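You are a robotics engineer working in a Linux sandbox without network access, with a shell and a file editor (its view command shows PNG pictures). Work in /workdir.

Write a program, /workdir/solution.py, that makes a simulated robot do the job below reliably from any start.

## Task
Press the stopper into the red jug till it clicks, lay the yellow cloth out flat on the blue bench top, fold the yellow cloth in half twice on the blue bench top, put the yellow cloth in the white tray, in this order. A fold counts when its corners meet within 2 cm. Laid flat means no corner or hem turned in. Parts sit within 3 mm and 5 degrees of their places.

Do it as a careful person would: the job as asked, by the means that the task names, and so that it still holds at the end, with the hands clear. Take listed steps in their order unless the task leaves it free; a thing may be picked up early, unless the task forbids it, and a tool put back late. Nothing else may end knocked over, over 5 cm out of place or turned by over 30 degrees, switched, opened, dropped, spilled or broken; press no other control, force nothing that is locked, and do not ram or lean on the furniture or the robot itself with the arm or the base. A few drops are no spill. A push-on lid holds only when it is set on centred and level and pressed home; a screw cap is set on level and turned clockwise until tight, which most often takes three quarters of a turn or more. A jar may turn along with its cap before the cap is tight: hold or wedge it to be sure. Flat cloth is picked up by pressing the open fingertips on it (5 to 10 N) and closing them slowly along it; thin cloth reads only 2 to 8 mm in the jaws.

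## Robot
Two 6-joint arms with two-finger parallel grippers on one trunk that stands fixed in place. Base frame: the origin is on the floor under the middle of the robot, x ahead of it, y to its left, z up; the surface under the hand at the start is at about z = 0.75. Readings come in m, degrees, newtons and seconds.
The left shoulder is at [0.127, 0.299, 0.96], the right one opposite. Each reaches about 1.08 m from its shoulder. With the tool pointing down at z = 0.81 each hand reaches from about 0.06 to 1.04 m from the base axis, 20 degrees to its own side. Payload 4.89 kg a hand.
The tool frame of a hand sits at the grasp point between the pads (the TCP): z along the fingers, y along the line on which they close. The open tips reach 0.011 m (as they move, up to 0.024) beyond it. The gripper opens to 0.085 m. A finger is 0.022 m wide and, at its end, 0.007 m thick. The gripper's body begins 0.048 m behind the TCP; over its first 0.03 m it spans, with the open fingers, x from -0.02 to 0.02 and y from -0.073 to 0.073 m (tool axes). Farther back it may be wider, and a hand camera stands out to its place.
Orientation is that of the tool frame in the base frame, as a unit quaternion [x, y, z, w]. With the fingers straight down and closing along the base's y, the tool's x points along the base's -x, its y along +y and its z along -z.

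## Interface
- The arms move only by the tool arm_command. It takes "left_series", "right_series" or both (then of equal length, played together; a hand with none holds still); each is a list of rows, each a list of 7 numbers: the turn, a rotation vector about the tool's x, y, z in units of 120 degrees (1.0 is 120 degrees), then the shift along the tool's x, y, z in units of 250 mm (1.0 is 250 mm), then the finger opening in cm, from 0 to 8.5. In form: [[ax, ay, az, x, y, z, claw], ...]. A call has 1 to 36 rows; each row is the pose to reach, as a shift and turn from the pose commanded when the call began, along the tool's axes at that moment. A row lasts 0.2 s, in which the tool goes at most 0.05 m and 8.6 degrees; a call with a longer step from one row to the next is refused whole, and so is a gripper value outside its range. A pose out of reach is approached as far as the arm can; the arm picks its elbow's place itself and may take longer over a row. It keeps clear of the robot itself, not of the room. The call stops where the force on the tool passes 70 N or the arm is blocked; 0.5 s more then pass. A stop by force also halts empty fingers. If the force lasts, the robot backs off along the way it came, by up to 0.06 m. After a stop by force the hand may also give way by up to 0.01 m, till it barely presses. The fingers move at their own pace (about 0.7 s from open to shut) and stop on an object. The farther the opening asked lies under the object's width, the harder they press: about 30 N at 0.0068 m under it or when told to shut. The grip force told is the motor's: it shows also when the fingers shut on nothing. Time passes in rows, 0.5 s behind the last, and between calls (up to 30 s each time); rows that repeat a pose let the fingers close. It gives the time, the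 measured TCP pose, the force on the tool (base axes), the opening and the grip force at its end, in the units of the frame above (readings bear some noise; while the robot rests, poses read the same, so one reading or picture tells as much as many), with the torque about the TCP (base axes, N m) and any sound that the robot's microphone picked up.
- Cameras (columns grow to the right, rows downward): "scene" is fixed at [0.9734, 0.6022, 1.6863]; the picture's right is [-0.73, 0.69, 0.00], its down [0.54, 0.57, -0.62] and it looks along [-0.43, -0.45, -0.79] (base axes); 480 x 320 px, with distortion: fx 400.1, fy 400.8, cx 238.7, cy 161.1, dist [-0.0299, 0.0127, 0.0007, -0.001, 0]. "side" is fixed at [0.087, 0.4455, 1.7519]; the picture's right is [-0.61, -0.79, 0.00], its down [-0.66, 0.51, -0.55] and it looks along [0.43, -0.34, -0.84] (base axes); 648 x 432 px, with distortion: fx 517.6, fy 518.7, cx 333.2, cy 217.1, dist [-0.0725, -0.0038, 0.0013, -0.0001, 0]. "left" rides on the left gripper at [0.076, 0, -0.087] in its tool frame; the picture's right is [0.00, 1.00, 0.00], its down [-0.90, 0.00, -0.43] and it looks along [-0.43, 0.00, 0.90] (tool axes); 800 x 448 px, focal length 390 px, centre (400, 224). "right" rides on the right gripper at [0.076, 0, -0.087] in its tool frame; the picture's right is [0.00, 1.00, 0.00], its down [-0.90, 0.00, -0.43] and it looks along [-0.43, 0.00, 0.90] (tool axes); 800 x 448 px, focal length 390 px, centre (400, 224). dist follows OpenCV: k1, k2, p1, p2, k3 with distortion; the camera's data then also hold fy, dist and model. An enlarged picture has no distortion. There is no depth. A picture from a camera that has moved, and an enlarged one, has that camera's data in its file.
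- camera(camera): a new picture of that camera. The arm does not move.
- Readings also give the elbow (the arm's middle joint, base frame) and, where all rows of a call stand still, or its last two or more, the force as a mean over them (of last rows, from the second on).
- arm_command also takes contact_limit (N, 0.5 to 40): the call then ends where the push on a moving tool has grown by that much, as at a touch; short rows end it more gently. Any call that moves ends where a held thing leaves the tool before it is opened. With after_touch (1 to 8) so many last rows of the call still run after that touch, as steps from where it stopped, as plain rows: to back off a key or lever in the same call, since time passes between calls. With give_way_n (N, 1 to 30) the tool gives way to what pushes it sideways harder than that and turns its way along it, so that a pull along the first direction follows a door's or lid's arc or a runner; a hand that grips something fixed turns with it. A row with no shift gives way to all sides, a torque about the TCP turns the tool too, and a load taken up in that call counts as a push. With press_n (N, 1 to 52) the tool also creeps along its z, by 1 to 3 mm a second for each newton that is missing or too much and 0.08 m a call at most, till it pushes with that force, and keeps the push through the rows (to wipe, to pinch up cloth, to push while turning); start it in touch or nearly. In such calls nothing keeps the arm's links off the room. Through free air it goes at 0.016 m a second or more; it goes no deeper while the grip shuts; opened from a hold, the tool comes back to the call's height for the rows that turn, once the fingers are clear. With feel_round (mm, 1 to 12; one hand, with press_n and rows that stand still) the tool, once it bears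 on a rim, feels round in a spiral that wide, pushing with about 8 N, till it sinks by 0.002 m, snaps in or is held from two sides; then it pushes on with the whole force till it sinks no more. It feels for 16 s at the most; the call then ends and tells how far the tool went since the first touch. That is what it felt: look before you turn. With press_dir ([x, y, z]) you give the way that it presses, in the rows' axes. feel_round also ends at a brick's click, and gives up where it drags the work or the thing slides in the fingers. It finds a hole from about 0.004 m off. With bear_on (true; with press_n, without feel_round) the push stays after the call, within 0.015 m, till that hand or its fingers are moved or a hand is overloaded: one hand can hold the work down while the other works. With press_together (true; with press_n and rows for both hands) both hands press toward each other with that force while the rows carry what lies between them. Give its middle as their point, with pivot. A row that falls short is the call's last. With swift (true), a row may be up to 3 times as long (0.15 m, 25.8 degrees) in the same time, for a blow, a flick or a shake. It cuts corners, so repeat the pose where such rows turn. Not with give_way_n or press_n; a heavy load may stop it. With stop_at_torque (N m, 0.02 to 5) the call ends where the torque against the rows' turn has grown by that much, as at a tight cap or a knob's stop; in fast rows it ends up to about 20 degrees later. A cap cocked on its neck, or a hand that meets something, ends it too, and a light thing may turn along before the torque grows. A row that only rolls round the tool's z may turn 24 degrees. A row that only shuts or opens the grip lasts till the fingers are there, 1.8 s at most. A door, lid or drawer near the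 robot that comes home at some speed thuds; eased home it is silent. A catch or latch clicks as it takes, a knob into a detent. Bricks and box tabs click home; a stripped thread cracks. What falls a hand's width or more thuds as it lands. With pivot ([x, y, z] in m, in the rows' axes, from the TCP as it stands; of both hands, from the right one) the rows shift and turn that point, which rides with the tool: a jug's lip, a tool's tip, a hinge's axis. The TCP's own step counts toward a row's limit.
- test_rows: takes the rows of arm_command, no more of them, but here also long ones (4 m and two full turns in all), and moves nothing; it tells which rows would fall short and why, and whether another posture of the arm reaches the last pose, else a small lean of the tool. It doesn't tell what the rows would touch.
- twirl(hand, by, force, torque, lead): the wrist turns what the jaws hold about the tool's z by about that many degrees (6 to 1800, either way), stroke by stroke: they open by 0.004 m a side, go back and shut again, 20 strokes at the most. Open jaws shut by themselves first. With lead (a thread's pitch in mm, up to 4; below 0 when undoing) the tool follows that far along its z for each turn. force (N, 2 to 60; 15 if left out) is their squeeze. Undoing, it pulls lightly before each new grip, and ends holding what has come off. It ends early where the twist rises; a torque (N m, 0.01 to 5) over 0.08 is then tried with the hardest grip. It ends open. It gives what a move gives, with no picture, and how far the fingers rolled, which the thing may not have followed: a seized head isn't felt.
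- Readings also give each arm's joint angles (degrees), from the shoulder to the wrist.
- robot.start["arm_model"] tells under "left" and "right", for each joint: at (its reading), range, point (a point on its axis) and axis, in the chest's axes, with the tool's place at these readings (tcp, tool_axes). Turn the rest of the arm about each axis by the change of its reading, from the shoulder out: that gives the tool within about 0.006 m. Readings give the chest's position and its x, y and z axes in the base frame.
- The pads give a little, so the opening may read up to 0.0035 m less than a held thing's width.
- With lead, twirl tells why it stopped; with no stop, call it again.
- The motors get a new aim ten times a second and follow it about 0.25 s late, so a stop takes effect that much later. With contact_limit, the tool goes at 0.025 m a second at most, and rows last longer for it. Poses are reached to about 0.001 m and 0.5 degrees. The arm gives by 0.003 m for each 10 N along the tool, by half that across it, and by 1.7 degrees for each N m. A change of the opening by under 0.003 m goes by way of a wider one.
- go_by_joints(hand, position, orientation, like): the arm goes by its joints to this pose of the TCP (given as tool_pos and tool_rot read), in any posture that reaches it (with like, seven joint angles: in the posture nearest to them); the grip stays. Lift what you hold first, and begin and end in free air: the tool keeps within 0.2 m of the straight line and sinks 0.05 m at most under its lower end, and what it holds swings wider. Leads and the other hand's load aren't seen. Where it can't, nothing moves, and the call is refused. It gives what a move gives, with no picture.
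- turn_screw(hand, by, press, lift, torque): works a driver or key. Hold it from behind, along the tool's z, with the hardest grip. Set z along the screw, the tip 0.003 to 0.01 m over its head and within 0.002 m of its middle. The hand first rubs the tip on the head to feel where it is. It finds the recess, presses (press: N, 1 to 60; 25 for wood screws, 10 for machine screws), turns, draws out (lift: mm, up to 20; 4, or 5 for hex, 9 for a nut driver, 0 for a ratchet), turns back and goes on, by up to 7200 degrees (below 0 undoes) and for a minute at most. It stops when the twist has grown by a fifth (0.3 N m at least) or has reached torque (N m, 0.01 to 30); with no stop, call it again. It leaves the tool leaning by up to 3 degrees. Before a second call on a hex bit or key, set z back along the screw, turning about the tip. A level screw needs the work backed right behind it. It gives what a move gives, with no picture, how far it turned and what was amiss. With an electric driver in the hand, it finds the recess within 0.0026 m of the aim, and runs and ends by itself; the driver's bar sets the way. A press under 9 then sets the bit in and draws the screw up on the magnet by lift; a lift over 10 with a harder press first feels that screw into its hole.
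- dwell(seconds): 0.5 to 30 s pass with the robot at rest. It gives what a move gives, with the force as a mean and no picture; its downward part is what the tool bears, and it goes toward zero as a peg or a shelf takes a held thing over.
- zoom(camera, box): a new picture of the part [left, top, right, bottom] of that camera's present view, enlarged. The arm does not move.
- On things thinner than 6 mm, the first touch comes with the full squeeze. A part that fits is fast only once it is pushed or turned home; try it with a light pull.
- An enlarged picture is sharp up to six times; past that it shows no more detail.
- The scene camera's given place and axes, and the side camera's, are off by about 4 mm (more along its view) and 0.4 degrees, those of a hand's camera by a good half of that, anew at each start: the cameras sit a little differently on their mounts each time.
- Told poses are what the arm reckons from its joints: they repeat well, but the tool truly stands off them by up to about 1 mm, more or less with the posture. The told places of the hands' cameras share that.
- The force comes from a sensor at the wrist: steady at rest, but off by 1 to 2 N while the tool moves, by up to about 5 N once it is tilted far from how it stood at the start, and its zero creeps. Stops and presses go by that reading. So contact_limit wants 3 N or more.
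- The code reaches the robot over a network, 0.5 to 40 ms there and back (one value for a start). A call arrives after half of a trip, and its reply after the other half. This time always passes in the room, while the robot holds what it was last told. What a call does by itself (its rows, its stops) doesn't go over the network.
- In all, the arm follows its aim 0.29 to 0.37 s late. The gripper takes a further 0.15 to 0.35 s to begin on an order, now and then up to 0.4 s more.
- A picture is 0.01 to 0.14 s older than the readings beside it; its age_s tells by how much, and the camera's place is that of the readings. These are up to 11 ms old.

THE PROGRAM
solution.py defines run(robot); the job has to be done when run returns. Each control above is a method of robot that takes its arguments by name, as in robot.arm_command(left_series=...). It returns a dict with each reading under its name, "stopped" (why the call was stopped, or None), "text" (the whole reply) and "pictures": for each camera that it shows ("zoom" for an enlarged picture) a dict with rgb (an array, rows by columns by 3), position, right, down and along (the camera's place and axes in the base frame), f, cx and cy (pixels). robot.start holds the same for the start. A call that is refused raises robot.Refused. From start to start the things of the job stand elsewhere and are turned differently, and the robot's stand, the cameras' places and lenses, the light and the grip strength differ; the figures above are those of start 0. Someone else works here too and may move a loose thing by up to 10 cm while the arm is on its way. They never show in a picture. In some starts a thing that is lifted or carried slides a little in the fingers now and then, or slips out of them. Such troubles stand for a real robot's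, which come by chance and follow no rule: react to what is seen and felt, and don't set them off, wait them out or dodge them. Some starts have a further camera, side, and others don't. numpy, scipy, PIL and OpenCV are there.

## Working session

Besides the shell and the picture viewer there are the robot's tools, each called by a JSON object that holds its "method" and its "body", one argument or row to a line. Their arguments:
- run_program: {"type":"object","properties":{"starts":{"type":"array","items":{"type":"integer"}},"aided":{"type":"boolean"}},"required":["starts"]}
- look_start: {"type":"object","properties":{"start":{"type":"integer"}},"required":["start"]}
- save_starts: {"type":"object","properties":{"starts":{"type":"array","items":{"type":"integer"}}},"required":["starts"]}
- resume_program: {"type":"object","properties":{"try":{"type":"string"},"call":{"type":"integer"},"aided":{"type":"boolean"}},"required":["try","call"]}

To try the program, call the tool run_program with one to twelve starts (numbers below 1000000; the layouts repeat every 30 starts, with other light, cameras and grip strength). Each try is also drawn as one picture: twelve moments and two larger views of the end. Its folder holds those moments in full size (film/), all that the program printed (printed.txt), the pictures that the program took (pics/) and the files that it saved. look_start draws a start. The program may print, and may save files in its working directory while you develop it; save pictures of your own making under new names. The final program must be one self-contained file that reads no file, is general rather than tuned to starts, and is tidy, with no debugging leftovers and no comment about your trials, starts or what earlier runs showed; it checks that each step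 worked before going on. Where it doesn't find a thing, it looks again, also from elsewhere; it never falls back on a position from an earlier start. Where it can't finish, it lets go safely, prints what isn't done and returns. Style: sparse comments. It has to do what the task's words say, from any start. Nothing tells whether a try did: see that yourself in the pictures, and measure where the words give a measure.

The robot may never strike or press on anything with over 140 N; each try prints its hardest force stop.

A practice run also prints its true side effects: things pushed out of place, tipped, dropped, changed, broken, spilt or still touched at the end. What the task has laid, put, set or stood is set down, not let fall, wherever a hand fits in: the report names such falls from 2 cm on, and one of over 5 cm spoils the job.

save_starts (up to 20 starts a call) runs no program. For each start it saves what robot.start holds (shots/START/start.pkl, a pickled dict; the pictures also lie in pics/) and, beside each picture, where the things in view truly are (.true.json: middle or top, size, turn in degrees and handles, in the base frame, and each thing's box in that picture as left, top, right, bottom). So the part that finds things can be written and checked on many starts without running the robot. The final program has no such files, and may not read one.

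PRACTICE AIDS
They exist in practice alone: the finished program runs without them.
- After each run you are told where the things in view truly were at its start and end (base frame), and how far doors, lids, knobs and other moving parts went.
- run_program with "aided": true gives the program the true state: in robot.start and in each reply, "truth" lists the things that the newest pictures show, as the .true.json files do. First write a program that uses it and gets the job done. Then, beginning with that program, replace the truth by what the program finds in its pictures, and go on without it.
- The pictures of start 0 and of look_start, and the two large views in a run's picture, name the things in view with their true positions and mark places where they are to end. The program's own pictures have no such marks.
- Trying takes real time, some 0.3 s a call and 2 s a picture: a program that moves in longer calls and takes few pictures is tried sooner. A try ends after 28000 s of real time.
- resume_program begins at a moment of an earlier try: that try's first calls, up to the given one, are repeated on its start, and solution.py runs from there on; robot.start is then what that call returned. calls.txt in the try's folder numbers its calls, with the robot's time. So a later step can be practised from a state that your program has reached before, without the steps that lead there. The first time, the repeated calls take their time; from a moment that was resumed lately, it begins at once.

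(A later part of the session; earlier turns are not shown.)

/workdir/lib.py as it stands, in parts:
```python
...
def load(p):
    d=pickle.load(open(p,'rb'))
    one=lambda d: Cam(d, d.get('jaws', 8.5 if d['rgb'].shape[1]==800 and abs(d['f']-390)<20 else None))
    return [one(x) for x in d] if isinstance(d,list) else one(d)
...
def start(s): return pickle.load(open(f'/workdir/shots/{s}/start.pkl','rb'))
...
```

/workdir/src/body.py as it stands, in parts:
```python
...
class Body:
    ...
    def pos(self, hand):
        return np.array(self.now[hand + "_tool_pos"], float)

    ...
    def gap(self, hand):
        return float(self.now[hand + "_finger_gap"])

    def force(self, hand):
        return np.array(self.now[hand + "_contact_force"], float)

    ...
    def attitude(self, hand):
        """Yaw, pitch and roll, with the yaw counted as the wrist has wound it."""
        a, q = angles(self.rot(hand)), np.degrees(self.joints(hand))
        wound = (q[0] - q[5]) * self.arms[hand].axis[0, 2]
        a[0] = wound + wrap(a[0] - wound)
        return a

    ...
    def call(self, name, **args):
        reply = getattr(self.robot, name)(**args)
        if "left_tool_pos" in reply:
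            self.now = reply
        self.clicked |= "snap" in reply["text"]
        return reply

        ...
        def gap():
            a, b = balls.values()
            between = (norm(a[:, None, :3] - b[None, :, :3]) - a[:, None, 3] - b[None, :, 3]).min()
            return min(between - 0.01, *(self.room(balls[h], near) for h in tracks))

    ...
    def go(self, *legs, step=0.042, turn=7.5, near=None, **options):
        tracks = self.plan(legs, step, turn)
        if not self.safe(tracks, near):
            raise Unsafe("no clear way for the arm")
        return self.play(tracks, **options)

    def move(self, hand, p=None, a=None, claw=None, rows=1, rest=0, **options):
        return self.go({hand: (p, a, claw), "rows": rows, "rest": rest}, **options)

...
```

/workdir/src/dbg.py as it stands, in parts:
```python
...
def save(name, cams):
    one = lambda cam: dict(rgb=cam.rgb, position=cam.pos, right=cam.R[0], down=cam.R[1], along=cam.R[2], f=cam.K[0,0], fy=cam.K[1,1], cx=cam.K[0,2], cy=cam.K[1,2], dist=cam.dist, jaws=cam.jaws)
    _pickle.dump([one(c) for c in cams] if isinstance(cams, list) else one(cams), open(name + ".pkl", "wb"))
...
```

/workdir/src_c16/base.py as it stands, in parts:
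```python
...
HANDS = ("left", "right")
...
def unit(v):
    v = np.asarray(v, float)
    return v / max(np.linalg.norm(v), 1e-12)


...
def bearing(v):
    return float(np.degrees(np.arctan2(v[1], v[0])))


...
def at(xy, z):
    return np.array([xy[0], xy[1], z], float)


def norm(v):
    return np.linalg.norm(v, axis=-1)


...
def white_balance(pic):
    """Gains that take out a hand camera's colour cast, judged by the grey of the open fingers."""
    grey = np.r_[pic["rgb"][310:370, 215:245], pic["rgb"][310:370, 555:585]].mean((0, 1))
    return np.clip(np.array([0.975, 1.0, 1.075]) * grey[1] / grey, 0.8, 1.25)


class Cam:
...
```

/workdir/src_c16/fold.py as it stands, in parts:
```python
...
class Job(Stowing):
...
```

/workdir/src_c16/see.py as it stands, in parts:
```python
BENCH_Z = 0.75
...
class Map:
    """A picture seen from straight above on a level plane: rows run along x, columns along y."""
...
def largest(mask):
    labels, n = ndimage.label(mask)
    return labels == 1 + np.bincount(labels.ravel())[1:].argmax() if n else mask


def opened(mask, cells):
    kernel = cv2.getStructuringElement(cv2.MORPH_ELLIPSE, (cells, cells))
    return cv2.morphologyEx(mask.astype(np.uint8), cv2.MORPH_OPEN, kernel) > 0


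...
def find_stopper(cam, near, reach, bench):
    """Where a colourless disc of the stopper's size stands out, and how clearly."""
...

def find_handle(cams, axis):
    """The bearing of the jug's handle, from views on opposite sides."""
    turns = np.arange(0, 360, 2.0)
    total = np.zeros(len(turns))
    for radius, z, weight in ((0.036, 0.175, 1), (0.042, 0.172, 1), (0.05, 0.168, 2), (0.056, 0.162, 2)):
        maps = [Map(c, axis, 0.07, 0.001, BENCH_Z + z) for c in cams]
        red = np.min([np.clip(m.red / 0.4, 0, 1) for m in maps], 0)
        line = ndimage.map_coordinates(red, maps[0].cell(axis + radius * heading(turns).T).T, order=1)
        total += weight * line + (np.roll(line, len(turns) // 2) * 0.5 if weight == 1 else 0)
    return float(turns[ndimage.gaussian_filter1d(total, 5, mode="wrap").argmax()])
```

```bash
cd /workdir && cat src/body.py; sed -n 1,110p src/see.py; tail -50 solution.py
```

```text
class Failed(Exception):
    pass


class Unsafe(Failed):
    pass


class Body:
    """Motion in the base frame. A pose is (position, (yaw, pitch, roll), claw in cm)."""

    def __init__(self, robot):
        self.robot = robot
        self.now = robot.start
        # Worth a fresh try: a blocked way, a refused call, or an outline too odd to fit.
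        self.setbacks = (Unsafe, robot.Refused, ValueError, IndexError, cv2.error)
        self.claw = {h: 8.5 for h in HANDS}
        self.arms = {h: Arm(robot.start, h) for h in HANDS}
        self.gains = {h: white_balance(robot.start["pictures"][h]) for h in HANDS}
        self.bench = None
        self.tray = None
        self.jug = None
        self.handle = None
        self.clicked = False

    def pos(self, hand):
        return np.array(self.now[hand + "_tool_pos"], float)

    def rot(self, hand):
        return Rotation.from_quat(self.now[hand + "_tool_rot"])

    def gap(self, hand):
        return float(self.now[hand + "_finger_gap"])

    def force(self, hand):
        return np.array(self.now[hand + "_contact_force"], float)

    def joints(self, hand):
        return np.radians(self.now[hand + "_joint angles"])[self.arms[hand].keep]

    def attitude(self, hand):
        """Yaw, pitch and roll, with the yaw counted as the wrist has wound it."""
        a, q = angles(self.rot(hand)), np.degrees(self.joints(hand))
        wound = (q[0] - q[5]) * self.arms[hand].axis[0, 2]
        a[0] = wound + wrap(a[0] - wound)
        return a

    def solve(self, hand, p, a):
        a, q = np.r_[a, 0, 0][:3], self.joints(hand)
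        q[5] = q[0] - np.radians(a[0]) * self.arms[hand].axis[0, 2]
        return self.arms[hand].solve(p, down(*a), q)

    def call(self, name, **args):
        reply = getattr(self.robot, name)(**args)
        if "left_tool_pos" in reply:
            self.now = reply
        self.clicked |= "snap" in reply["text"]
        return reply

    def look(self, camera):
        return Cam(self.call("camera", camera=camera)["pictures"][camera], self.claw.get(camera), self.gains.get(camera, 1.0))

    def rows(self, hand, poses):
        p0, r0 = self.pos(hand), self.rot(hand).inv()
        return [[*((r0 * down(*a)).as_rotvec(degrees=True) / 120).tolist(), *(r0.apply(p - p0) / 0.25).tolist(), float(c)]
                for p, a, c in poses]

    def play(self, tracks, **options):
        n = len(next(iter(tracks.values())))
        for i in range(0, n, 36):
            part = {h: t[i:i + 36] for h, t in tracks.items()}
            reply = self.call("arm_command", **{h + "_series": self.rows(h, t) for h, t in part.items()}, **options)
            for h, t in part.items():
                self.claw[h] = t[-1][2]
            if reply["stopped"]:
                break
        return reply

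    def plan(self, legs, step=0.042, turn=7.5):
        """Cuts legs, each {hand: pose} with None for 'as it is', into rows."""
        state = {h: (self.pos(h), self.attitude(h), self.claw[h]) for h in HANDS if any(h in leg for leg in legs)}
        tracks = {h: [] for h in state}
        for leg in legs:
            goal, n = {}, leg.get("rows", 1)
            for h, old in state.items():
                p, a, c = (o if v is None else v for o, v in zip(old, tuple(leg.get(h, ())) + (None,) * 3))
                goal[h] = (np.array(p, float), np.r_[a, 0, 0][:3].astype(float), c)
                n = max(n, norm(goal[h][0] - old[0]) / leg.get("step", step), norm(goal[h][1] - old[1]) / turn)
            n = int(np.ceil(n))
            for h, (p0, a0, c0) in state.items():
                p1, a1, c1 = goal[h]
                for t in np.arange(1, n + 1) / n:
                    tracks[h].append((p0 + (p1 - p0) * t, a0 + (a1 - a0) * t, c0 + (c1 - c0) * t if leg.get("ease") else c1))
                tracks[h] += [tracks[h][-1]] * leg.get("rest", 0)
            state = goal
        return tracks

    def room(self, balls, near=None):
        """The least gap between these spheres and the walls or the jug."""
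        p, r = balls[:, :3], balls[:, 3]
        gaps = [1.0]
        if self.bench is not None:
            gaps += [(p[:, 1] - r - self.bench[0, 1]).min() + 0.01, (self.bench[1, 0] - p[:, 0] - r).min() - 0.02]
        if self.tray is not None and near != "tray":
            middle, half, turn = self.tray[:3]
            out = np.abs(turned(p[:, :2] - middle, -turn)) - half
            out = np.where(out.max(1) > 0, norm(np.maximum(out, 0)), np.maximum(-out.max(1) - 0.006, 0))
            gaps.append((np.hypot(out, np.maximum(p[:, 2] - TRAY_RIM, 0)) - r).min() - 0.004)
        if self.jug is not None and near != "jug":
            posts = [(self.jug, 0.037, JUG_TOP - 0.07), (self.jug, 0.028, JUG_TOP - 0.025)]
            if self.handle is None:
                posts += [(self.jug, 0.065, JUG_TOP - 0.065)]
            else:
                posts += [(self.jug + d * heading(self.handle), 0.016, JUG_TOP - 0.03) for d in (0.047, -0.03)]
            for xy, radius, top in posts:
                gaps.append((np.hypot(norm(p[:, :2] - xy), np.maximum(p[:, 2] - top, 0)) - radius - r).min())
        return min(gaps)

    def safe(self, tracks, near=None, margin=0.006):
        """Whether all rows are in reach and clear of the walls, the jug and the other arm."""
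        q = {h: self.joints(h) for h in HANDS}
        balls = {h: self.arms[h].spheres(q[h], self.claw[h]) for h in HANDS}

        def gap():
            a, b = balls.values()
            between = (norm(a[:, None, :3] - b[None, :, :3]) - a[:, None, 3] - b[None, :, 3]).min()
            return min(between - 0.01, *(self.room(balls[h], near) for h in tracks))

        least = min(margin, gap() - 0.002)
        for row in zip(*tracks.values()):
            for h, (p, a, claw) in zip(tracks, row):
                q[h] = self.arms[h].solve(p, down(*a), q[h])
                if q[h] is None:
                    self.why = ("reach", h, p, a)
                    return False
                balls[h] = self.arms[h].spheres(q[h], claw)
            if gap() < least:
                self.why = ("gap", gap(), [self.room(balls[h], near) for h in tracks], row)
                return False
        return True

    def go(self, *legs, step=0.042, turn=7.5, near=None, **options):
        tracks = self.plan(legs, step, turn)
        if not self.safe(tracks, near):
            raise Unsafe("no clear way for the arm")
        return self.play(tracks, **options)

    def move(self, hand, p=None, a=None, claw=None, rows=1, rest=0, **options):
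        return self.go({hand: (p, a, claw), "rows": rows, "rest": rest}, **options)

    def within_reach(self, hand, p, a):
        """The point, drawn toward the shoulder as far as the arm needs."""
        arm, p = self.arms[hand], np.array(p, float)
        for _ in range(30):
            q = self.solve(hand, p, a)
            if q is not None and q[2] > np.radians(20):
                break
            p[:2] += 0.012 * unit(arm.point[0, :2] - p[:2])
        return p

    def route(self, goals, then=(), floor=BENCH_Z + 0.11):
        """Legs that bring the hands to their goals over whatever stands between, or None."""
        for height in (floor, JUG_TOP + 0.05, JUG_TOP + 0.11):
            for turn_late in (False, True):
                rise, cross = {}, {}
                for h, (p, a, claw) in goals.items():
                    here, now = self.pos(h), self.attitude(h)
                    a = now if a is None else a
                    if here[2] < height - 0.005 and (norm(here[:2] - p[:2]) > 0.02 or abs(now[0] - np.ravel(a)[0]) > 10):
                        rise[h] = (self.within_reach(h, at(here, height), now),)
                        cross[h] = (self.within_reach(h, at(p, max(height, p[2])), a), None if turn_late else a, claw)
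                    elif here[2] >= height - 0.005:
                        cross[h] = (self.within_reach(h, at(p, max(height, p[2])), a), None if turn_late else a, claw)
                legs = [leg for leg in (rise, cross) if leg] + [dict(goals, rest=1)]
                if self.safe(self.plan(legs + list(then))):
                    return legs
        return None

    def travel(self, goals, **options):
        legs = self.route(goals, **options)
        if legs is None:
            raise Unsafe("no clear way for the arm")
        return self.go(*legs)


BENCH_Z = 0.75
BENCH_DEPTH = 0.67
MOUTH_Z = BENCH_Z + 0.167
JUG_TOP = BENCH_Z + 0.2
STOPPER_R = 0.024
STOPPER_H = 0.041
TRAY_RIM = BENCH_Z + 0.032


class Map:
    """A picture seen from straight above on a level plane: rows run along x, columns along y."""

    def __init__(self, cams, middle, half, res, z=BENCH_Z):
        half = np.broadcast_to(half, 2)
        self.res, self.z = res, z
        self.origin = np.asarray(middle[:2], float) - half
        self.xy = self.place(np.moveaxis(np.indices(np.round(2 * half / res).astype(int) + 1), 0, -1))
        pts = np.dstack([self.xy, np.full(self.xy.shape[:2], z)])
        self.seen = np.zeros(pts.shape[:2], bool)
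        self.rgb = np.zeros(pts.shape, np.float32)
        cams = cams if isinstance(cams, list) else [cams]
        for cam in cams:
            u, v = np.moveaxis(cam.project(pts).astype(np.float32), -1, 0)
            smooth = cv2.GaussianBlur(cam.rgb.astype(np.float32), (0, 0), 0.7)
            self.rgb[~self.seen] = cv2.remap(smooth, u, v, cv2.INTER_LINEAR, borderMode=cv2.BORDER_REPLICATE)[~self.seen]
            self.seen |= cam.shows(u, v) & ((pts - cam.pos) @ cam.R[2] > 0.02)
        r, g, b = np.moveaxis(self.rgb, -1, 0)
        self.light = self.rgb.max(-1)
        top = self.light + 8
        self.blue = blueness(self.rgb) / cams[0].bench_blue
        self.red = (r - np.maximum(g, b)) / top
        self.yellow = (np.minimum(r, 1.25 * g) - np.maximum(b, 1.6 * (g - r))) / top * (g < 1.25 * r)

    def place(self, cell):
        return self.origin + np.asarray(cell) * self.res

    def cell(self, xy):
        return (np.asarray(xy)[..., :2] - self.origin) / self.res

    def ring(self, values, inner, outer):
        n = int(np.ceil(outer / self.res)) + 1
        r = np.hypot(*np.mgrid[-n:n + 1, -n:n + 1])
        kernel = np.clip(outer / self.res - r + 0.5, 0, 1) * np.clip(r - inner / self.res + 0.5, 0, 1)
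        kernel = (kernel / kernel.sum()).astype(np.float32)
        weight = cv2.filter2D(self.seen.astype(np.float32), -1, kernel, borderType=cv2.BORDER_CONSTANT)
        total = cv2.filter2D((values * self.seen).astype(np.float32), -1, kernel, borderType=cv2.BORDER_CONSTANT)
        return np.where(weight > 0.8, total / np.maximum(weight, 0.1), np.nan)

    def peak(self, score):
        score = np.nan_to_num(score, nan=-9)
        cell = np.unravel_index(score.argmax(), score.shape)
        return self.place(cell), float(score[cell])


def largest(mask):
    labels, n = ndimage.label(mask)
    return labels == 1 + np.bincount(labels.ravel())[1:].argmax() if n else mask


def opened(mask, cells):
    kernel = cv2.getStructuringElement(cv2.MORPH_ELLIPSE, (cells, cells))
    return cv2.morphologyEx(mask.astype(np.uint8), cv2.MORPH_OPEN, kernel) > 0


def inside(xy, box, margin=0.0):
    return ((xy >= box[0] + margin) & (xy <= box[1] - margin)).all(-1)


def find_bench(cams):
    """The lower and upper corner of the blue top, as far as it is seen."""
    maps = [Map(c, (0.75, 0), (0.65, 0.95), 0.005) for c in cams]
    seen = np.any([m.seen for m in maps], 0)
    blue = largest(opened(np.any([m.seen & (m.blue > 0.62) & (m.light > 25) for m in maps], 0), 3))
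    if blue.sum() < 4000:
        return None
    span = [slice(None), slice(None)]
    for axis in (0, 1, 0, 1):
        cut = tuple(slice(None) if a == axis else span[a] for a in (0, 1))
        count = blue[cut].sum(1 - axis)
        run = np.flatnonzero(largest((count > 0.12 * seen[cut].sum(1 - axis)) & (count > 6)))
        span[axis] = slice(run[0], run[-1] + 1)
    return maps[0].place([[s.start for s in span], [s.stop - 1 for s in span]])


def find_tray(cam, bench):
    """Middle, half size and turn of the tray's rim, and whether all of it is in view."""
    m = Map(cam, bench.mean(0), (bench[1] - bench[0]) / 2 + 0.03, 0.002, TRAY_RIM)
    pale = (m.light - m.rgb.min(-1) < 0.36 * m.light) & (m.blue < 0.55) & m.seen
    if not pale.any():
        return None
    pale &= m.light > 0.4 * np.percentile(m.light[m.seen], 98)
    pale &= inside(cam.pos[:2] + (m.xy - cam.pos[:2]) * (cam.pos[2] - BENCH_Z) / (cam.pos[2] - TRAY_RIM), bench, 0.012)
    pale = largest(opened(ndimage.binary_fill_holes(pale), 7))
    if pale.sum() * m.res ** 2 < 0.015:
        return None
    middle, size, turn = cv2.minAreaRect(np.argwhere(pale).astype(np.float32))
    if abs(wrap(turn, 180)) > 45:
        size = size[::-1]
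    whole = m.seen[ndimage.binary_dilation(pale, iterations=4)].all()
    return m.place(middle), np.array(size) * m.res / 2, wrap(turn, 90), whole


def find_red(cam, bench):
    m = Map(cam, bench.mean(0), (bench[1] - bench[0]) / 2 + 0.08, 0.004, BENCH_Z + 0.13)
    red = largest(opened((m.red > 0.3) & (m.yellow < 0.2) & m.seen, 2))
    return (m.xy[red].mean(0), red.sum() * m.res ** 2) if red.sum() * m.res ** 2 > 0.0007 else None


    def do_cloth(self, rounds=6):
        """Begins again from the flat cloth whenever a fold comes out badly."""
        steps = self.undone
        for attempt in range(rounds):
            self.choose_site()
            slack = 0.002 * max(attempt - 2, 0) ** 2
            try:
                self.undone = steps
                shape = self.lay_flat()
                self.undone = steps[1:]
                shape = self.fold_twice(shape, slack)
                if shape:
                    self.undone = steps[2:]
                    if self.stow(shape, slack):
                        self.undone = []
                        return
            except self.setbacks:
                self.let_go()
            self.hints, self.trailing = [], None
        raise Failed("the folds kept coming out badly")

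    def do_all(self):
        self.overview()
        self.stopper_jug()
        self.undone = self.undone[1:]
        self.park_jug()
        self.do_cloth()

    def clear_hands(self):
        self.let_go()
        if self.bench is not None:
            self.travel({h: self.aside(h) for h in HANDS})

    def attempt(self, work):
        try:
            work()
            return True
        except (Failed, *self.setbacks) as error:
            print(f"Stopped: {error}")
            return False


def run(robot):
    job = Job(robot)
    if not job.attempt(job.do_all):
        job.attempt(job.let_go)
    if not job.attempt(job.return_jug):
        job.undone.append("the jug is not back in its place")
    job.attempt(job.clear_hands)
    print("Not done: " + "; ".join(job.undone) if job.undone else "Done.")
```

```bash
cd /workdir && cat > src/e30.py <<'E'

def run(robot):
    import json
    job = Job(robot)
    job.claw["left"] = 7.5
    job.gains = {h: 1.0 for h in HANDS}
    def tell(tag):
        r = job.call("camera", camera="left")
        print(tag, job.pos("left"), job.attitude("left"), job.force("left"), job.gap("left"), [ {k: v for k, v in t.items() if k != "box"} for t in r.get("truth", []) if "stopper" in t["name"]])
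    print(robot.start["text"][:900])
    tell("down")
    job.call("zoom", camera="side", box=[300, 100, 500, 260])
    xy = job.pos("left")[:2]
    job.move("left", claw=3.8); tell("shut")
    job.go({"left": (None, None, 7.5)}, {"left": (at(xy, BENCH_Z + 0.12),)}); tell("up")
    job.move("left", at([0.74, 0.288], BENCH_Z + 0.12), 0); tell("a")
    job.move("left", at([0.74, 0.288], BENCH_Z + 0.24), 0)
    job.move("left", at([0.705, 0.21], BENCH_Z + 0.24), 90); tell("b")
    job.move("left", at([0.705, 0.24], BENCH_Z + 0.08), (90, 45)); tell("c")
E
sh mk.sh src/dbg.py src/e30.py; cat src/arm.py | sed -n 1,80p
```

```text
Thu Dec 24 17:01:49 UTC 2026


class Arm:
    """Joint model of one arm, for reach and clearance checks."""

    def __init__(self, start, hand):
        m = start["arm_model"][hand]
        chest, axes = np.array(start["chest position"]), np.array(start["chest axes"])
        self.keep = [i for i, r in enumerate(m["range"]) if r[1] > r[0]]
        self.at = np.radians(m["at"])[self.keep]
        self.range = np.radians(m["range"])[self.keep]
        self.point = np.array(m["point"])[self.keep] @ axes + chest
        self.axis = np.array([unit(a) for a in np.array(m["axis"])[self.keep] @ axes])
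        self.tcp = np.array(m["tcp"]) @ axes + chest
        self.tool = Rotation.from_quat(start[hand + "_tool_rot"]).as_matrix()
        self.cross = np.array([np.cross(np.eye(3), a) for a in self.axis])

    def forward(self, q):
        R, t = np.eye(3), np.zeros(3)
        points, axes = [], []
        for p, a, K, d in zip(self.point, self.axis, self.cross, q - self.at):
            points.append(R @ p + t)
            axes.append(R @ a)
            R = R @ (np.eye(3) + np.sin(d) * K + (1 - np.cos(d)) * K @ K)
            t = points[-1] - R @ p
        return R @ self.tcp + t, R @ self.tool, np.array(points), np.array(axes)

    def solve(self, p, r, q):
        goal = r.as_matrix()
        for _ in range(40):
            tcp, R, points, axes = self.forward(q)
            err = np.r_[p - tcp, 0.3 * cv2.Rodrigues(goal @ R.T)[0].ravel()]
            if np.linalg.norm(err) < 5e-4:
                return q if q[2] > np.radians(14) and abs(np.sin(q[4])) > 0.25 else None
            J = np.vstack([np.cross(axes, tcp - points).T, 0.3 * axes.T])
            dq = J.T @ np.linalg.solve(J @ J.T + 1e-4 * np.eye(6), err)
            q = np.clip(q + dq * min(1, 0.4 / np.abs(dq).max()), self.range[:, 0], self.range[:, 1])
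        return None

    def spheres(self, q, claw):
        """Rows of x, y, z and radius that cover the arm from the elbow down."""
        tcp, R, points, _ = self.forward(q)
        elbow, wrist1, wrist2 = points[2:5]
        hub = tcp - 0.242 * R[:, 2]
        balls = [(*(elbow + (wrist1 - elbow) * t), 0.045) for t in np.linspace(0, 1, 8)]
        balls += [(*elbow, 0.07), (*wrist1, 0.055), (*(wrist1 + wrist2) / 2, 0.045), (*wrist2, 0.048), (*hub, 0.048)]
        balls += [(*(tcp - d * R[:, 2]), 0.043) for d in (0.09, 0.13, 0.18)]
        balls += [(*(tcp + R @ [0.076, 0, -0.087]), 0.032)]
        for side in (-1, 1):
            balls += [(*(tcp + R @ [0, side * (claw / 200 + out), z]), r)
                      for out, z, r in ((0.004, 0.01, 0.013), (0.014, -0.02, 0.018), (0.012, -0.05, 0.022))]
        return np.array(balls)
```

{"method": "resume_program", "body": {
  "try": "112_start144",
  "call": 10,
  "aided": true
}}

```text
start 144: the program crashed; ended at 17 s after 0 calls; force stops 0; side effects: none; picture: runs/113_start144/film.png
truly, at the start (base frame, m): small red jug middle [0.6, 0.306, 0.842], turned -81.0 degrees; small black stopper middle [0.761, 0.243, 0.77], turned 82.0 degrees; yellow cloth middle [0.92, 0.163, 0.77], its own corners [[0.827, 0.172, 0.764], [0.917, 0.072, 0.751], [0.946, 0.047, 0.757], [0.944, 0.283, 0.751]], 27% lying open; blue bench top top [0.875, -0.12, 0.75], turned -90.0 degrees; tray top [0.745, -0.44, 0.754], turned -90.0 degrees
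truly, at the end (base frame, m): small red jug middle [0.6, 0.306, 0.842], turned -81.0 degrees; small black stopper middle [0.704, 0.289, 0.77], turned 84.0 degrees; yellow cloth middle [0.92, 0.163, 0.77], its own corners [[0.827, 0.172, 0.764], [0.917, 0.072, 0.751], [0.946, 0.047, 0.757], [0.944, 0.283, 0.751]], 27% lying open; blue bench top top [0.875, -0.12, 0.75], turned -90.0 degrees; tray top [0.745, -0.44, 0.754], turned -90.0 degrees; white tray middle [0.745, -0.44, 0.766], turned -90.0 degrees
Traceback (most recent call last):
  File "solution.py", line 1768, in run
    job = Job(robot)
  File "solution.py", line 1590, in __init__
    super().__init__(robot)
    ~~~~~~~~~~~~~~~~^^^^^^^
  File "solution.py", line 1370, in __init__
    super().__init__(robot)
    ~~~~~~~~~~~~~~~~^^^^^^^
  File "solution.py", line 1092, in __init__
    super().__init__(robot)
    ~~~~~~~~~~~~~~~~^^^^^^^
  File "solution.py", line 908, in __init__
    super().__init__(robot)
    ~~~~~~~~~~~~~~~~^^^^^^^
  File "solution.py", line 706, in __init__
    super().__init__(robot)
    ~~~~~~~~~~~~~~~~^^^^^^^
  File "solution.py", line 662, in __init__
    super().__init__(robot)
    ~~~~~~~~~~~~~~~~^^^^^^^
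  File "solution.py", line 491, in __init__
    self.gains = {h: white_balance(robot.start["pictures"][h]) for h in HANDS}
                                   ~~~~~~~~~~~~~~~~~~~~~~~^^^
KeyError: 'left'
```

```bash
cd /workdir && cat > src/res.py <<'E'

def revive(robot, folder="/workdir/runs/112_start144/pics"):
    import json
    from PIL import Image
    pics = {}
    for h in HANDS:
        pics[h] = dict(json.load(open(f"{folder}/000_{h}.json")), rgb=np.array(Image.open(f"{folder}/000_{h}.png").convert("RGB")))
    robot.start["pictures"] = pics
    if "arm_model" not in robot.start:
        print("no model")
    return Job(robot)
E
sed -i 's/job = Job(robot)/job = revive(robot)/; /job.gains = /d' src/e30.py; sh mk.sh src/dbg.py src/res.py src/e30.py; cat src/e23.py | head -40
```

```text
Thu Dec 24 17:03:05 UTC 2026

@guarded
def run(robot):
    b = Job(robot)
    T = {t["name"]: t for t in robot.start["truth"]}
    c = np.array(T["blue bench top"]["top"][:2]); b.bench = np.array([c - [.345, .605], c + [.345, .605]])
    b.tray = (c + [-.13, -.32], np.array([.115, .115]), 0.0, True); b.choose_site()
    g = {"right": np.array([b.edge, 0.0])}
    try:
        b.go({"left": b.aside("left")}); b.go({"right": (np.array([0.42, -0.1, 1.0]), 90, 0.0)}); b.go(b.fingertips(g, 0.0, 0.07, 30))
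        b.draw_in(g); b.log("REP", b.edge, b.tray[0], b.pos("right"))
    except Unsafe: b.log("UNSAFE", b.why)
```

{"method": "resume_program", "body": {
  "try": "112_start144",
  "call": 10,
  "aided": true
}}

```text
start 144: the program ran to its end; ended at 31 s after 13 calls; force stops 0; side effects: pc jug is still touched; picture: runs/114_start144/film.png
truly, at the start (base frame, m): small red jug middle [0.6, 0.306, 0.842], turned -81.0 degrees; small black stopper middle [0.761, 0.243, 0.77], turned 82.0 degrees; yellow cloth middle [0.92, 0.163, 0.77], its own corners [[0.827, 0.172, 0.764], [0.917, 0.072, 0.751], [0.946, 0.047, 0.757], [0.944, 0.283, 0.751]], 27% lying open; blue bench top top [0.875, -0.12, 0.75], turned -90.0 degrees; tray top [0.745, -0.44, 0.754], turned -90.0 degrees
truly, at the end (base frame, m): small red jug middle [0.591, 0.316, 0.844], turned -83.0 degrees; small black stopper middle [0.705, 0.288, 0.77], turned 84.0 degrees; yellow cloth middle [0.92, 0.163, 0.77], its own corners [[0.827, 0.172, 0.764], [0.917, 0.072, 0.751], [0.946, 0.047, 0.757], [0.944, 0.283, 0.751]], 27% lying open; blue bench top top [0.875, -0.12, 0.75], turned -90.0 degrees; tray top [0.745, -0.44, 0.754], turned -90.0 degrees; white tray middle [0.745, -0.44, 0.766], turned -90.0 degrees
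time: 17.4
left_tool_pos: [0.7602, 0.2438, 0.7925]
left_tool_rot: [0.708, -0.707, -0.001, 0.001]
left_contact_force: [0.1, -0.3, 0.4]
left_torque: [0.05, 0.04, 0.0]
left_finger_gap: 0.0752
left_gripper_force: 0.0
left_joint angles: [3.4, 43.8, 0.0, 82.5, 126.1, 89.9, 93.5]
left_elbow: [0.353, 0.3962, 1.267]
right_tool_pos: [0.4605, -0.4799, 1.0601]
right_tool_rot: [0.0, 1.0, -0.002, 0.004]
right_contact_force: [0.8, 0.3, 0.1]
right_torque: [-0.04, 0.11, -0.02]
right_finger_gap: 0.0852
right_gripper_force: 0.0
right_joint angles: [-27.9, -14.3, 0.0, 114.7, 100.7, 90.0, -27.9]
right_elbow: [-0.0301, -0.3651, 1.372]
left joints allow a turn about the tool's z of: [260.0, -80.0]
chest position: [-0.0, -0.0001, 0.9599]
chest axes: [[1.0, 0.0, 0.0], [0.0, 1.0, 0.0001], [0.0, -0.0001, 1.0]]
down [0.7602 0.2438 0.7925] [90.081  -0.162  -0.0001] [ 0.1 -0.3  0.4] 0.0752 [{'name': 'small black stopper', 'centre': [0.705, 0.288, 0.77], 'size': [0.048, 0.048, 0.041], 'yaw': 84.0, 'tilt': 63, 'foot_top_z': [0.735, 0.804]}]
shut [0.7601 0.2439 0.7923] [90.0809 -0.0809 -0.081 ] [0.3 0.1 0.3] 0.0384 [{'name': 'small black stopper', 'centre': [0.705, 0.288, 0.77], 'size': [0.048, 0.048, 0.041], 'yaw': 84.0, 'tilt': 63, 'foot_top_z': [0.735, 0.804]}]
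up [0.7606 0.2441 0.8697] [90.0809 -0.0809 -0.081 ] [-0.3  0.2 -0.2] 0.0752 [{'name': 'small black stopper', 'centre': [0.705, 0.288, 0.77], 'size': [0.048, 0.048, 0.041], 'yaw': 84.0, 'tilt': 63, 'foot_top_z': [0.735, 0.804]}]
a [0.7399 0.288  0.8702] [ 0.     -0.     -0.1146] [ 0.  -0.3 -0.2] 0.0752 [{'name': 'small black stopper', 'centre': [0.705, 0.288, 0.77], 'size': [0.048, 0.048, 0.041], 'yaw': 84.0, 'tilt': 63, 'foot_top_z': [0.735, 0.804]}]
b [0.7056 0.2095 0.9902] [90.4863  0.0814 -0.0807] [0.6 0.4 0.4] 0.0752 [{'name': 'small black stopper', 'centre': [0.705, 0.288, 0.77], 'size': [0.048, 0.048, 0.041], 'yaw': 84.0, 'tilt': 63, 'foot_top_z': [0.735, 0.804]}]
c [0.7054 0.24   0.8301] [89.8501 44.7161 -0.0616] [0.  0.3 0.4] 0.0752 [{'name': 'small black stopper', 'centre': [0.705, 0.288, 0.77], 'size': [0.048, 0.048, 0.041], 'yaw': 84.0, 'tilt': 63, 'foot_top_z': [0.735, 0.804]}]
```

```bash
cd /workdir && ls runs/114_start144/pics; python3 -c "
from PIL import Image
import glob
n=sorted(glob.glob('runs/114_start144/pics/*.png'))
n=[k for k in n if 'left' in k or 'zoom' in k][-8:]
print(n)
W=Image.new('RGB',(1600,1792))
for i,k in enumerate(n):
    W.paste(Image.open(k).convert('RGB').resize((800,448)),((i%2)*800,(i//2)*448))
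W.save('/tmp/m.png')"
```

```text
015_left.json
015_left.png
016_zoom.json
016_zoom.png
018_left.json
018_left.png
021_left.json
021_left.png
023_left.json
023_left.png
027_left.json
027_left.png
029_left.json
029_left.png
['runs/114_start144/pics/015_left.png', 'runs/114_start144/pics/016_zoom.png', 'runs/114_start144/pics/018_left.png', 'runs/114_start144/pics/021_left.png', 'runs/114_start144/pics/023_left.png', 'runs/114_start144/pics/027_left.png', 'runs/114_start144/pics/029_left.png']
```

View /tmp/m.png

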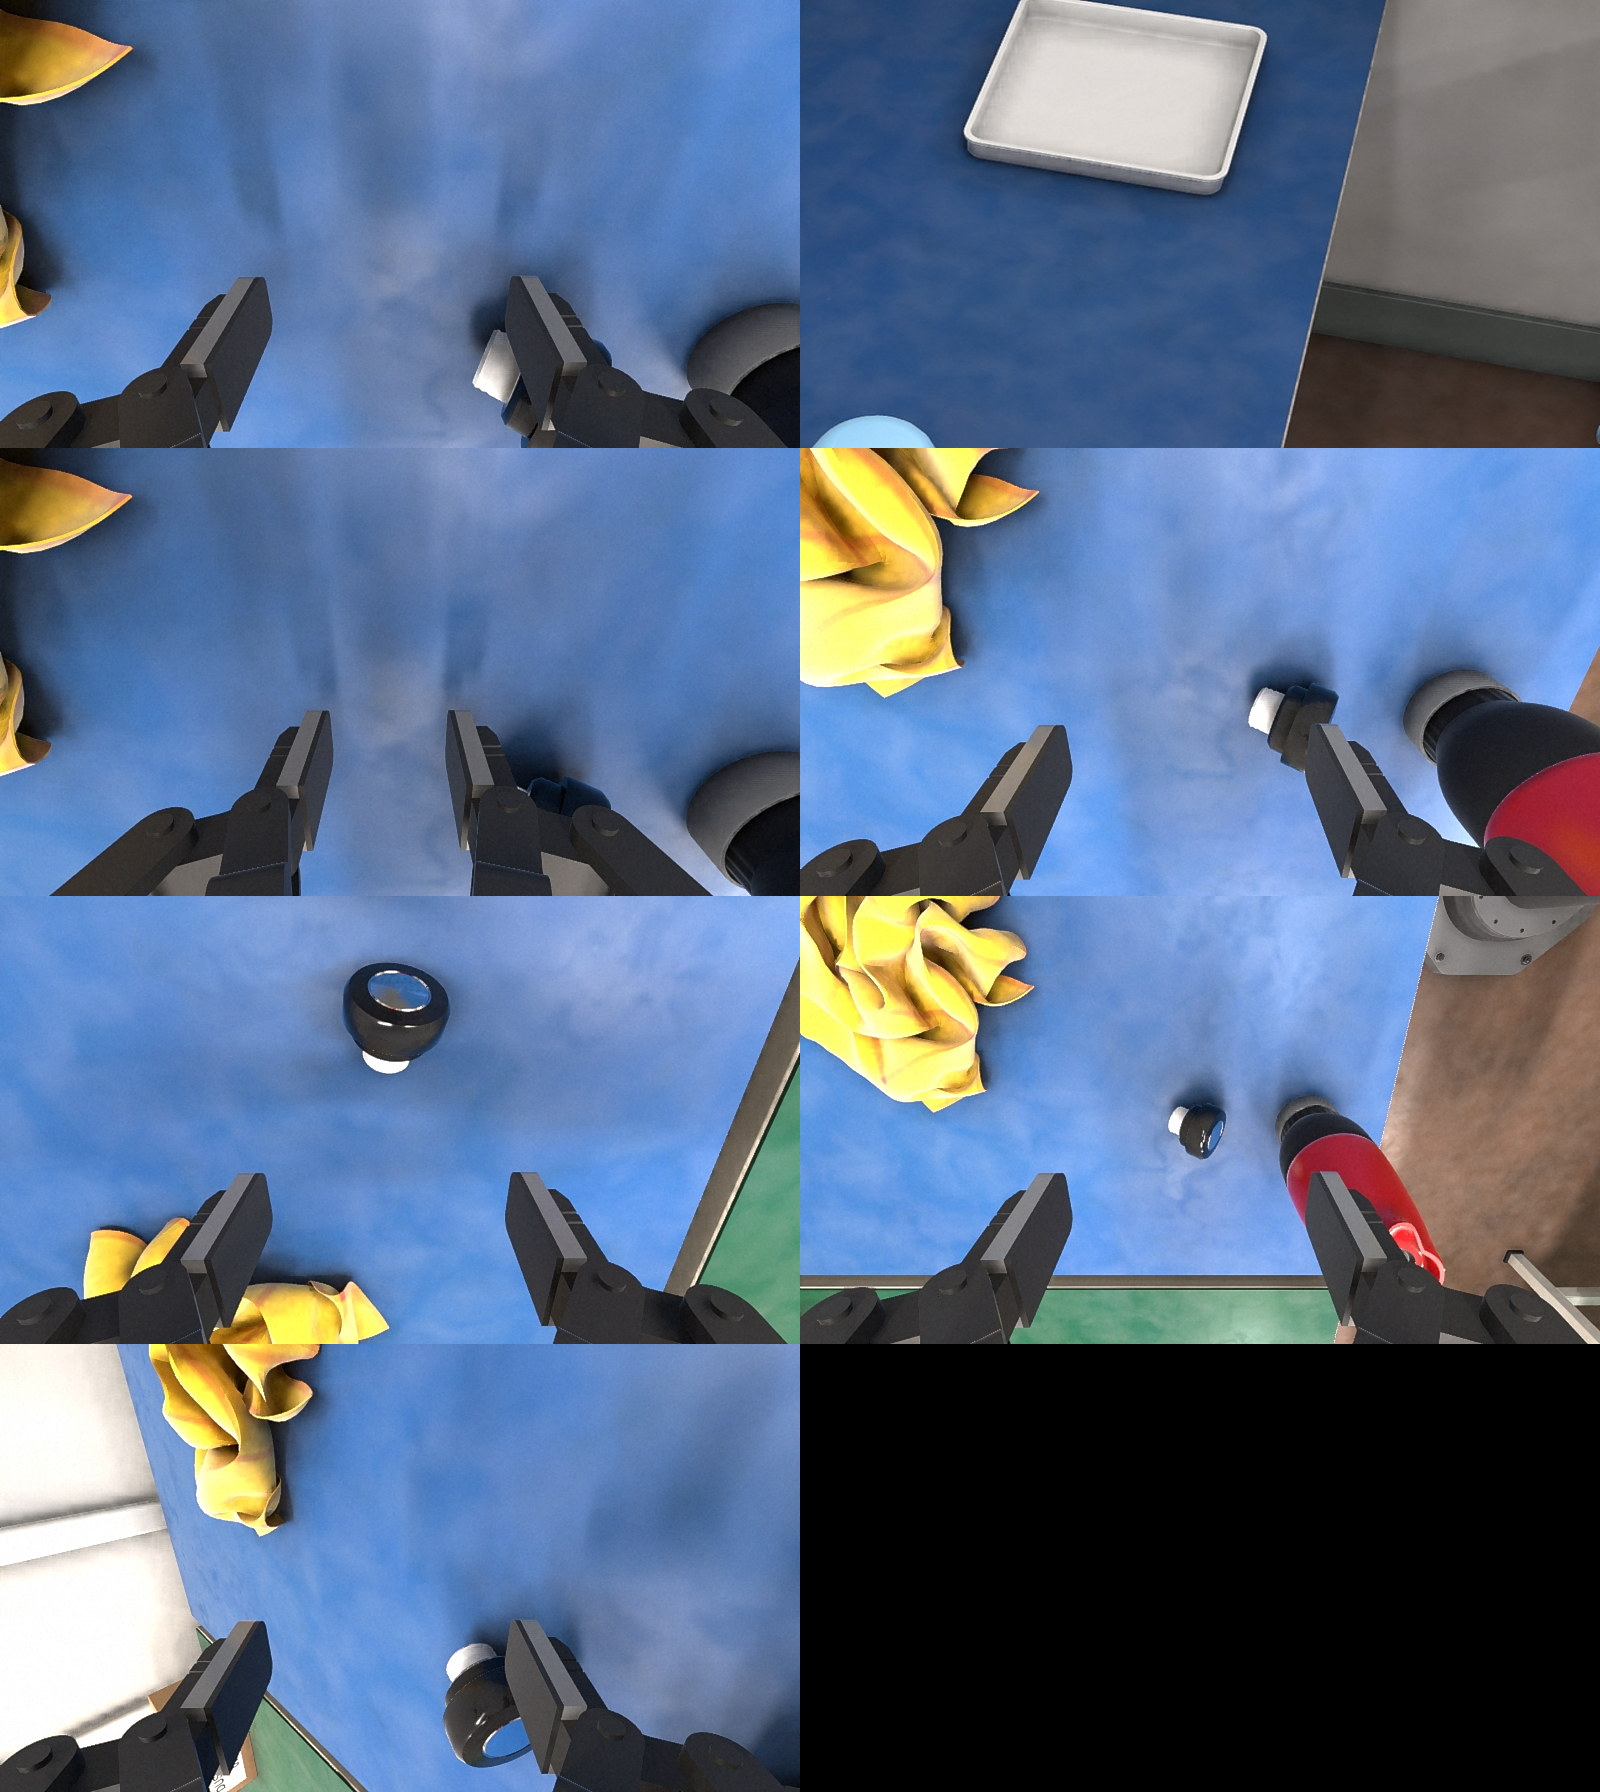

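```bash
cd /workdir && python3 - <<'E'
s=open('src/see.py').read()
s=s.replace("STOPPER_H = 0.041\n","STOPPER_H = 0.041\nLYING_TILT = 63\nLYING_Z = BENCH_Z + 0.025\n")
new='''def find_lying(cam, near):
    """For a stopper on its side: the place of its head, and the bearing from its white plug to the head."""
    m = Map(cam, near, 0.06, 0.001, LYING_Z)
    top = m.seen & (m.blue > 0.6)
    if top.sum() < 1000:
        return None
    light, blue = np.median(m.light[top]), np.median(m.blue[top])
    plain = m.seen & (np.maximum(m.red, m.yellow) < 0.2) & ((m.blue < 0.55 * blue) | (m.light < 0.2 * light))
    body = largest(opened(ndimage.binary_fill_holes(plain), 7) & (norm(m.xy - near) < 0.045))
    white = opened(body & (m.rgb.min(-1) > 0.7 * light), 4)
    dark = largest(opened(body & (m.light < 0.55 * light), 5))
    if not 600 < dark.sum() < 2400:
        return None
    hull = cv2.convexHull(np.argwhere(dark)[:, ::-1].astype(np.int32))
    head = cv2.fillConvexPoly(np.zeros(dark.shape, np.uint8), hull, 1) > 0
    white = largest(white & ~ndimage.binary_erosion(head, iterations=2))
    if not 70 < white.sum() < 550 or (white & head).sum() > 0.5 * white.sum():
        return None
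    head, plug = m.xy[head].mean(0), m.xy[white].mean(0)
    plug = cam.pos[:2] + (plug - cam.pos[:2]) * (1 + 0.01 / (cam.pos[2] - LYING_Z))
    return (head, bearing(head - plug)) if 0.016 < norm(head - plug) < 0.034 else None


def find_handle('''
s=s.replace("def find_handle(",new,1)
open('src/see.py','w').write(s)
E
cat src/base.py src/see.py > /tmp/lib.py; cat > /tmp/t.py <<'E'
import sys,glob,json,os; sys.path.insert(0,'/tmp')
from lib import *
from PIL import Image
def pic(p): return dict(json.load(open(p[:-4]+'.json')), rgb=np.array(Image.open(p).convert('RGB')))
g=white_balance(pic('runs/112_start144/pics/000_left.png'))
bench=np.array([[.53,-.72],[1.2,.48]])
for p in sorted(glob.glob('runs/112_start144/pics/*_left.png')+glob.glob('runs/114_start144/pics/*_left.png'))[:]:
    c=Cam(pic(p),7.5,g)
    xy,sc=find_stopper(c,np.array([.72,.27]),0.12,bench)
    print(p[5:8],p[-12:],c.pos.round(2),xy.round(3),round(sc,2),find_lying(c,xy))
n=bad=0
for d in sorted(glob.glob('runs/*/pics/000_left.png')):
    d=os.path.dirname(d)
    if '144' in d: continue
    for j in sorted(glob.glob(d+'/*_left.json'))[:9]:
        J=json.load(open(j))
        if abs(J['position'][2]-0.957)<0.003 and abs(J['along'][2]+.902)<.01:
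            g=white_balance(pic(d+'/000_left.png')); c=Cam(pic(j[:-5]+'.png'),7.5,g)
            t=c.pos[:2]+.076*unit(c.R[2,:2])
            xy,sc=find_stopper(c,t,0.12,np.array([[0,-1],[2,1.]]))
            r=find_lying(c,xy); n+=1
            if r is not None: bad+=1; print('FIRE',j,sc,r)
            break
print(n,bad)
E
timeout 120 python3 /tmp/t.py
```

```text
112 000_left.png [0.48 0.24 1.14] [0.762 0.237] 0.94 None
112 002_left.png [0.6  0.27 1.31] [0.76  0.241] 0.96 (array([0.76457075, 0.23830816]), 20.83967701169357)
112 006_left.png [0.6  0.34 1.12] [0.76  0.246] 0.98 None
112 009_left.png [0.59 0.25 1.12] [0.769 0.248] 0.64 None
112 011_left.png [0.76 0.17 0.96] [0.765 0.244] 0.97 (array([0.76691351, 0.24445646]), -72.9539624990018)
112 017_left.png [0.76 0.17 0.96] [0.71  0.276] 0.64 (array([0.70210086, 0.2946774 ]), 161.02009648568614)
112 020_left.png [0.6  0.27 1.31] [0.699 0.28 ] 0.68 (array([0.70241315, 0.28434155]), 172.2448688276245)
112 023_left.png [0.48 0.4  1.31] [0.692 0.284] 0.86 (array([0.69950542, 0.28496785]), 172.9973043418363)
112 027_left.png [0.75 0.23 0.96] [0.721 0.296] 0.7 (array([0.70599372, 0.29303452]), 166.87696113118736)
112 030_left.png [0.6  0.27 1.31] [0.699 0.28 ] 0.67 (array([0.70276904, 0.28465961]), 170.17800737742238)
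112 033_left.png [0.48 0.4  1.31] [0.692 0.284] 0.87 (array([0.69935802, 0.28521219]), 174.59323134190245)
112 037_left.png [0.75 0.23 0.96] [0.721 0.296] 0.7 (array([0.70588328, 0.29307308]), 166.95655849635898)
112 040_left.png [0.6  0.27 1.31] [0.704 0.291] 0.68 (array([0.70343836, 0.28464528]), 170.0684683741758)
112 043_left.png [0.48 0.4  1.31] [0.692 0.284] 0.86 (array([0.69945447, 0.28559572]), 173.14985326528225)
112 047_left.png [0.75 0.23 0.96] [0.721 0.296] 0.69 (array([0.70594969, 0.29374004]), 166.34357026552317)
112 050_left.png [0.6  0.27 1.31] [0.704 0.291] 0.66 (array([0.70344208, 0.28455341]), 169.30431903525718)
112 053_left.png [0.48 0.4  1.31] [0.692 0.284] 0.88 (array([0.69667852, 0.28474631]), 175.58031008550986)
112 057_left.png [0.75 0.23 0.96] [0.721 0.297] 0.69 (array([0.70595243, 0.29336364]), 167.0769662647702)
114 015_left.png [0.76 0.17 0.88] [0.8   0.244] 0.2 None
114 018_left.png [0.76 0.17 0.88] [0.75  0.252] 0.31 None
114 021_left.png [0.76 0.17 0.96] [0.71  0.276] 0.63 (array([0.70147011, 0.29483416]), 160.28935195239464)
114 023_left.png [0.66 0.29 0.96] [0.7  0.29] 0.6 (array([0.70502196, 0.28443669]), 172.13497456617242)
114 027_left.png [0.71 0.13 1.08] [0.708 0.28 ] 0.69 (array([0.70932198, 0.28927253]), 166.5104980772329)
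114 029_left.png [0.64 0.16 0.89] [0.694 0.26 ] 0.36 (array([0.70007431, 0.27653526]), -158.19100537156214)
FIRE runs/007_start63/pics/011_left.json 0.984104573726654 (array([0.70065885, 0.32690323]), -80.77090472079084)
FIRE runs/007_start68/pics/021_left.json 0.9944432973861694 (array([0.78011925, 0.47488588]), -77.19384531881055)
FIRE runs/012_start2/pics/011_left.json 0.9930535554885864 (array([0.52675465, 0.33286848]), -98.79827268317987)
FIRE runs/012_start22/pics/011_left.json 0.9913011789321899 (array([0.53565959, 0.19509781]), -88.00274773398952)
FIRE runs/013_start10/pics/013_left.json 0.9767844676971436 (array([0.50641149, 0.13385752]), -87.63215096888247)
FIRE runs/013_start21/pics/011_left.json 0.9870085120201111 (array([0.69852174, 0.3938418 ]), -63.399828325602954)
FIRE runs/013_start3/pics/011_left.json 0.972708523273468 (array([0.69965159, 0.32776207]), -83.51353693796102)
FIRE runs/013_start8/pics/021_left.json 0.9968144297599792 (array([0.78812182, 0.47201542]), -51.75488277404389)
FIRE runs/015_start24/pics/011_left.json 0.9844576120376587 (array([0.75911308, 0.24912612]), -85.1690344986646)
FIRE runs/015_start27/pics/011_left.json 0.97340327501297 (array([0.62420949, 0.48860609]), -43.37325626219166)
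FIRE runs/015_start3/pics/011_left.json 0.9776699542999268 (array([0.69963321, 0.32745692]), -85.76707470637474)
FIRE runs/015_start5/pics/017_left.json 0.9999215602874756 (array([0.77505418, 0.42859071]), -51.958802908331386)
FIRE runs/015_start8/pics/021_left.json 0.9932321906089783 (array([0.7896108, 0.4709813]), -49.58763787422783)
FIRE runs/018_start10/pics/013_left.json 0.9612258076667786 (array([0.50619765, 0.13370454]), -87.9065517382622)
FIRE runs/018_start2/pics/011_left.json 0.9869958162307739 (array([0.52661015, 0.3323103 ]), -98.71223048891773)
FIRE runs/018_start3/pics/011_left.json 0.9800906777381897 (array([0.69974301, 0.32741988]), -85.34776416973455)
FIRE runs/018_start4/pics/011_left.json 0.9993143677711487 (array([0.58038728, 0.42944311]), -114.23142463117284)
FIRE runs/018_start5/pics/017_left.json 0.9990986585617065 (array([0.77517589, 0.42844783]), -52.063825548231776)
FIRE runs/018_start8/pics/021_left.json 0.9954448342323303 (array([0.7889867 , 0.47052851]), -52.31518221052999)
FIRE runs/061_start32/pics/011_left.json 0.9808261394500732 (array([0.5291244, 0.336035 ]), -100.70884126239972)
FIRE runs/061_start43/pics/011_left.json 0.9969963431358337 (array([0.51162362, 0.37809515]), -99.90508471798658)
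FIRE runs/067_start32/pics/011_left.json 0.9865412712097168 (array([0.52818925, 0.33549733]), -105.39747089459068)
FIRE runs/067_start47/pics/011_left.json 0.9984139800071716 (array([0.63864114, 0.36497759]), -107.46393199795257)
FIRE runs/067_start48/pics/017_left.json 0.9936311841011047 (array([0.70937255, 0.43922543]), -78.76481840211889)
FIRE runs/072_start51/pics/011_left.json 0.9944928884506226 (array([0.70009591, 0.39651304]), -61.6491400121503)
FIRE runs/091_start98/pics/021_left.json 0.936570942401886 (array([0.78485724, 0.46836887]), -50.410803807587605)
FIRE runs/095_start65/pics/017_left.json 0.9970163106918335 (array([0.77529185, 0.42999119]), -58.49015653986896)
FIRE runs/095_start84/pics/011_left.json 0.9891356229782104 (array([0.75959102, 0.24612547]), -85.99053948613535)
FIRE runs/096_start73/pics/011_left.json 0.9949513673782349 (array([0.51218988, 0.37418141]), -110.58311452959744)
FIRE runs/096_start77/pics/011_left.json 0.9997478127479553 (array([0.6419093 , 0.36769536]), -107.66040404861286)
FIRE runs/096_start92/pics/011_left.json 0.9661546945571899 (array([0.52762892, 0.33250416]), -103.30317843843862)
FIRE runs/096_start93/pics/011_left.json 0.9851662516593933 (array([0.70191884, 0.32672683]), -84.9103403869783)
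FIRE runs/101_start128/pics/021_left.json 0.9549188017845154 (array([0.78543694, 0.46891827]), -72.36399808255263)
FIRE runs/101_start78/pics/017_left.json 0.9982114434242249 (array([0.7074705, 0.4389828]), -99.23120476679291)
FIRE runs/111_start137/pics/011_left.json 0.9970195889472961 (array([0.63892102, 0.36435445]), -110.96784052015543)
FIRE runs/111_start138/pics/017_left.json 0.9976398348808289 (array([0.70911597, 0.43736071]), -81.70364703229531)
FIRE runs/111_start141/pics/011_left.json 0.9149478673934937 (array([0.69980438, 0.39727392]), -69.94174865629904)
FIRE runs/112_start145/pics/011_left.json 0.9981045126914978 (array([0.48890425, 0.46357425]), -130.6907838153527)
108 38
```

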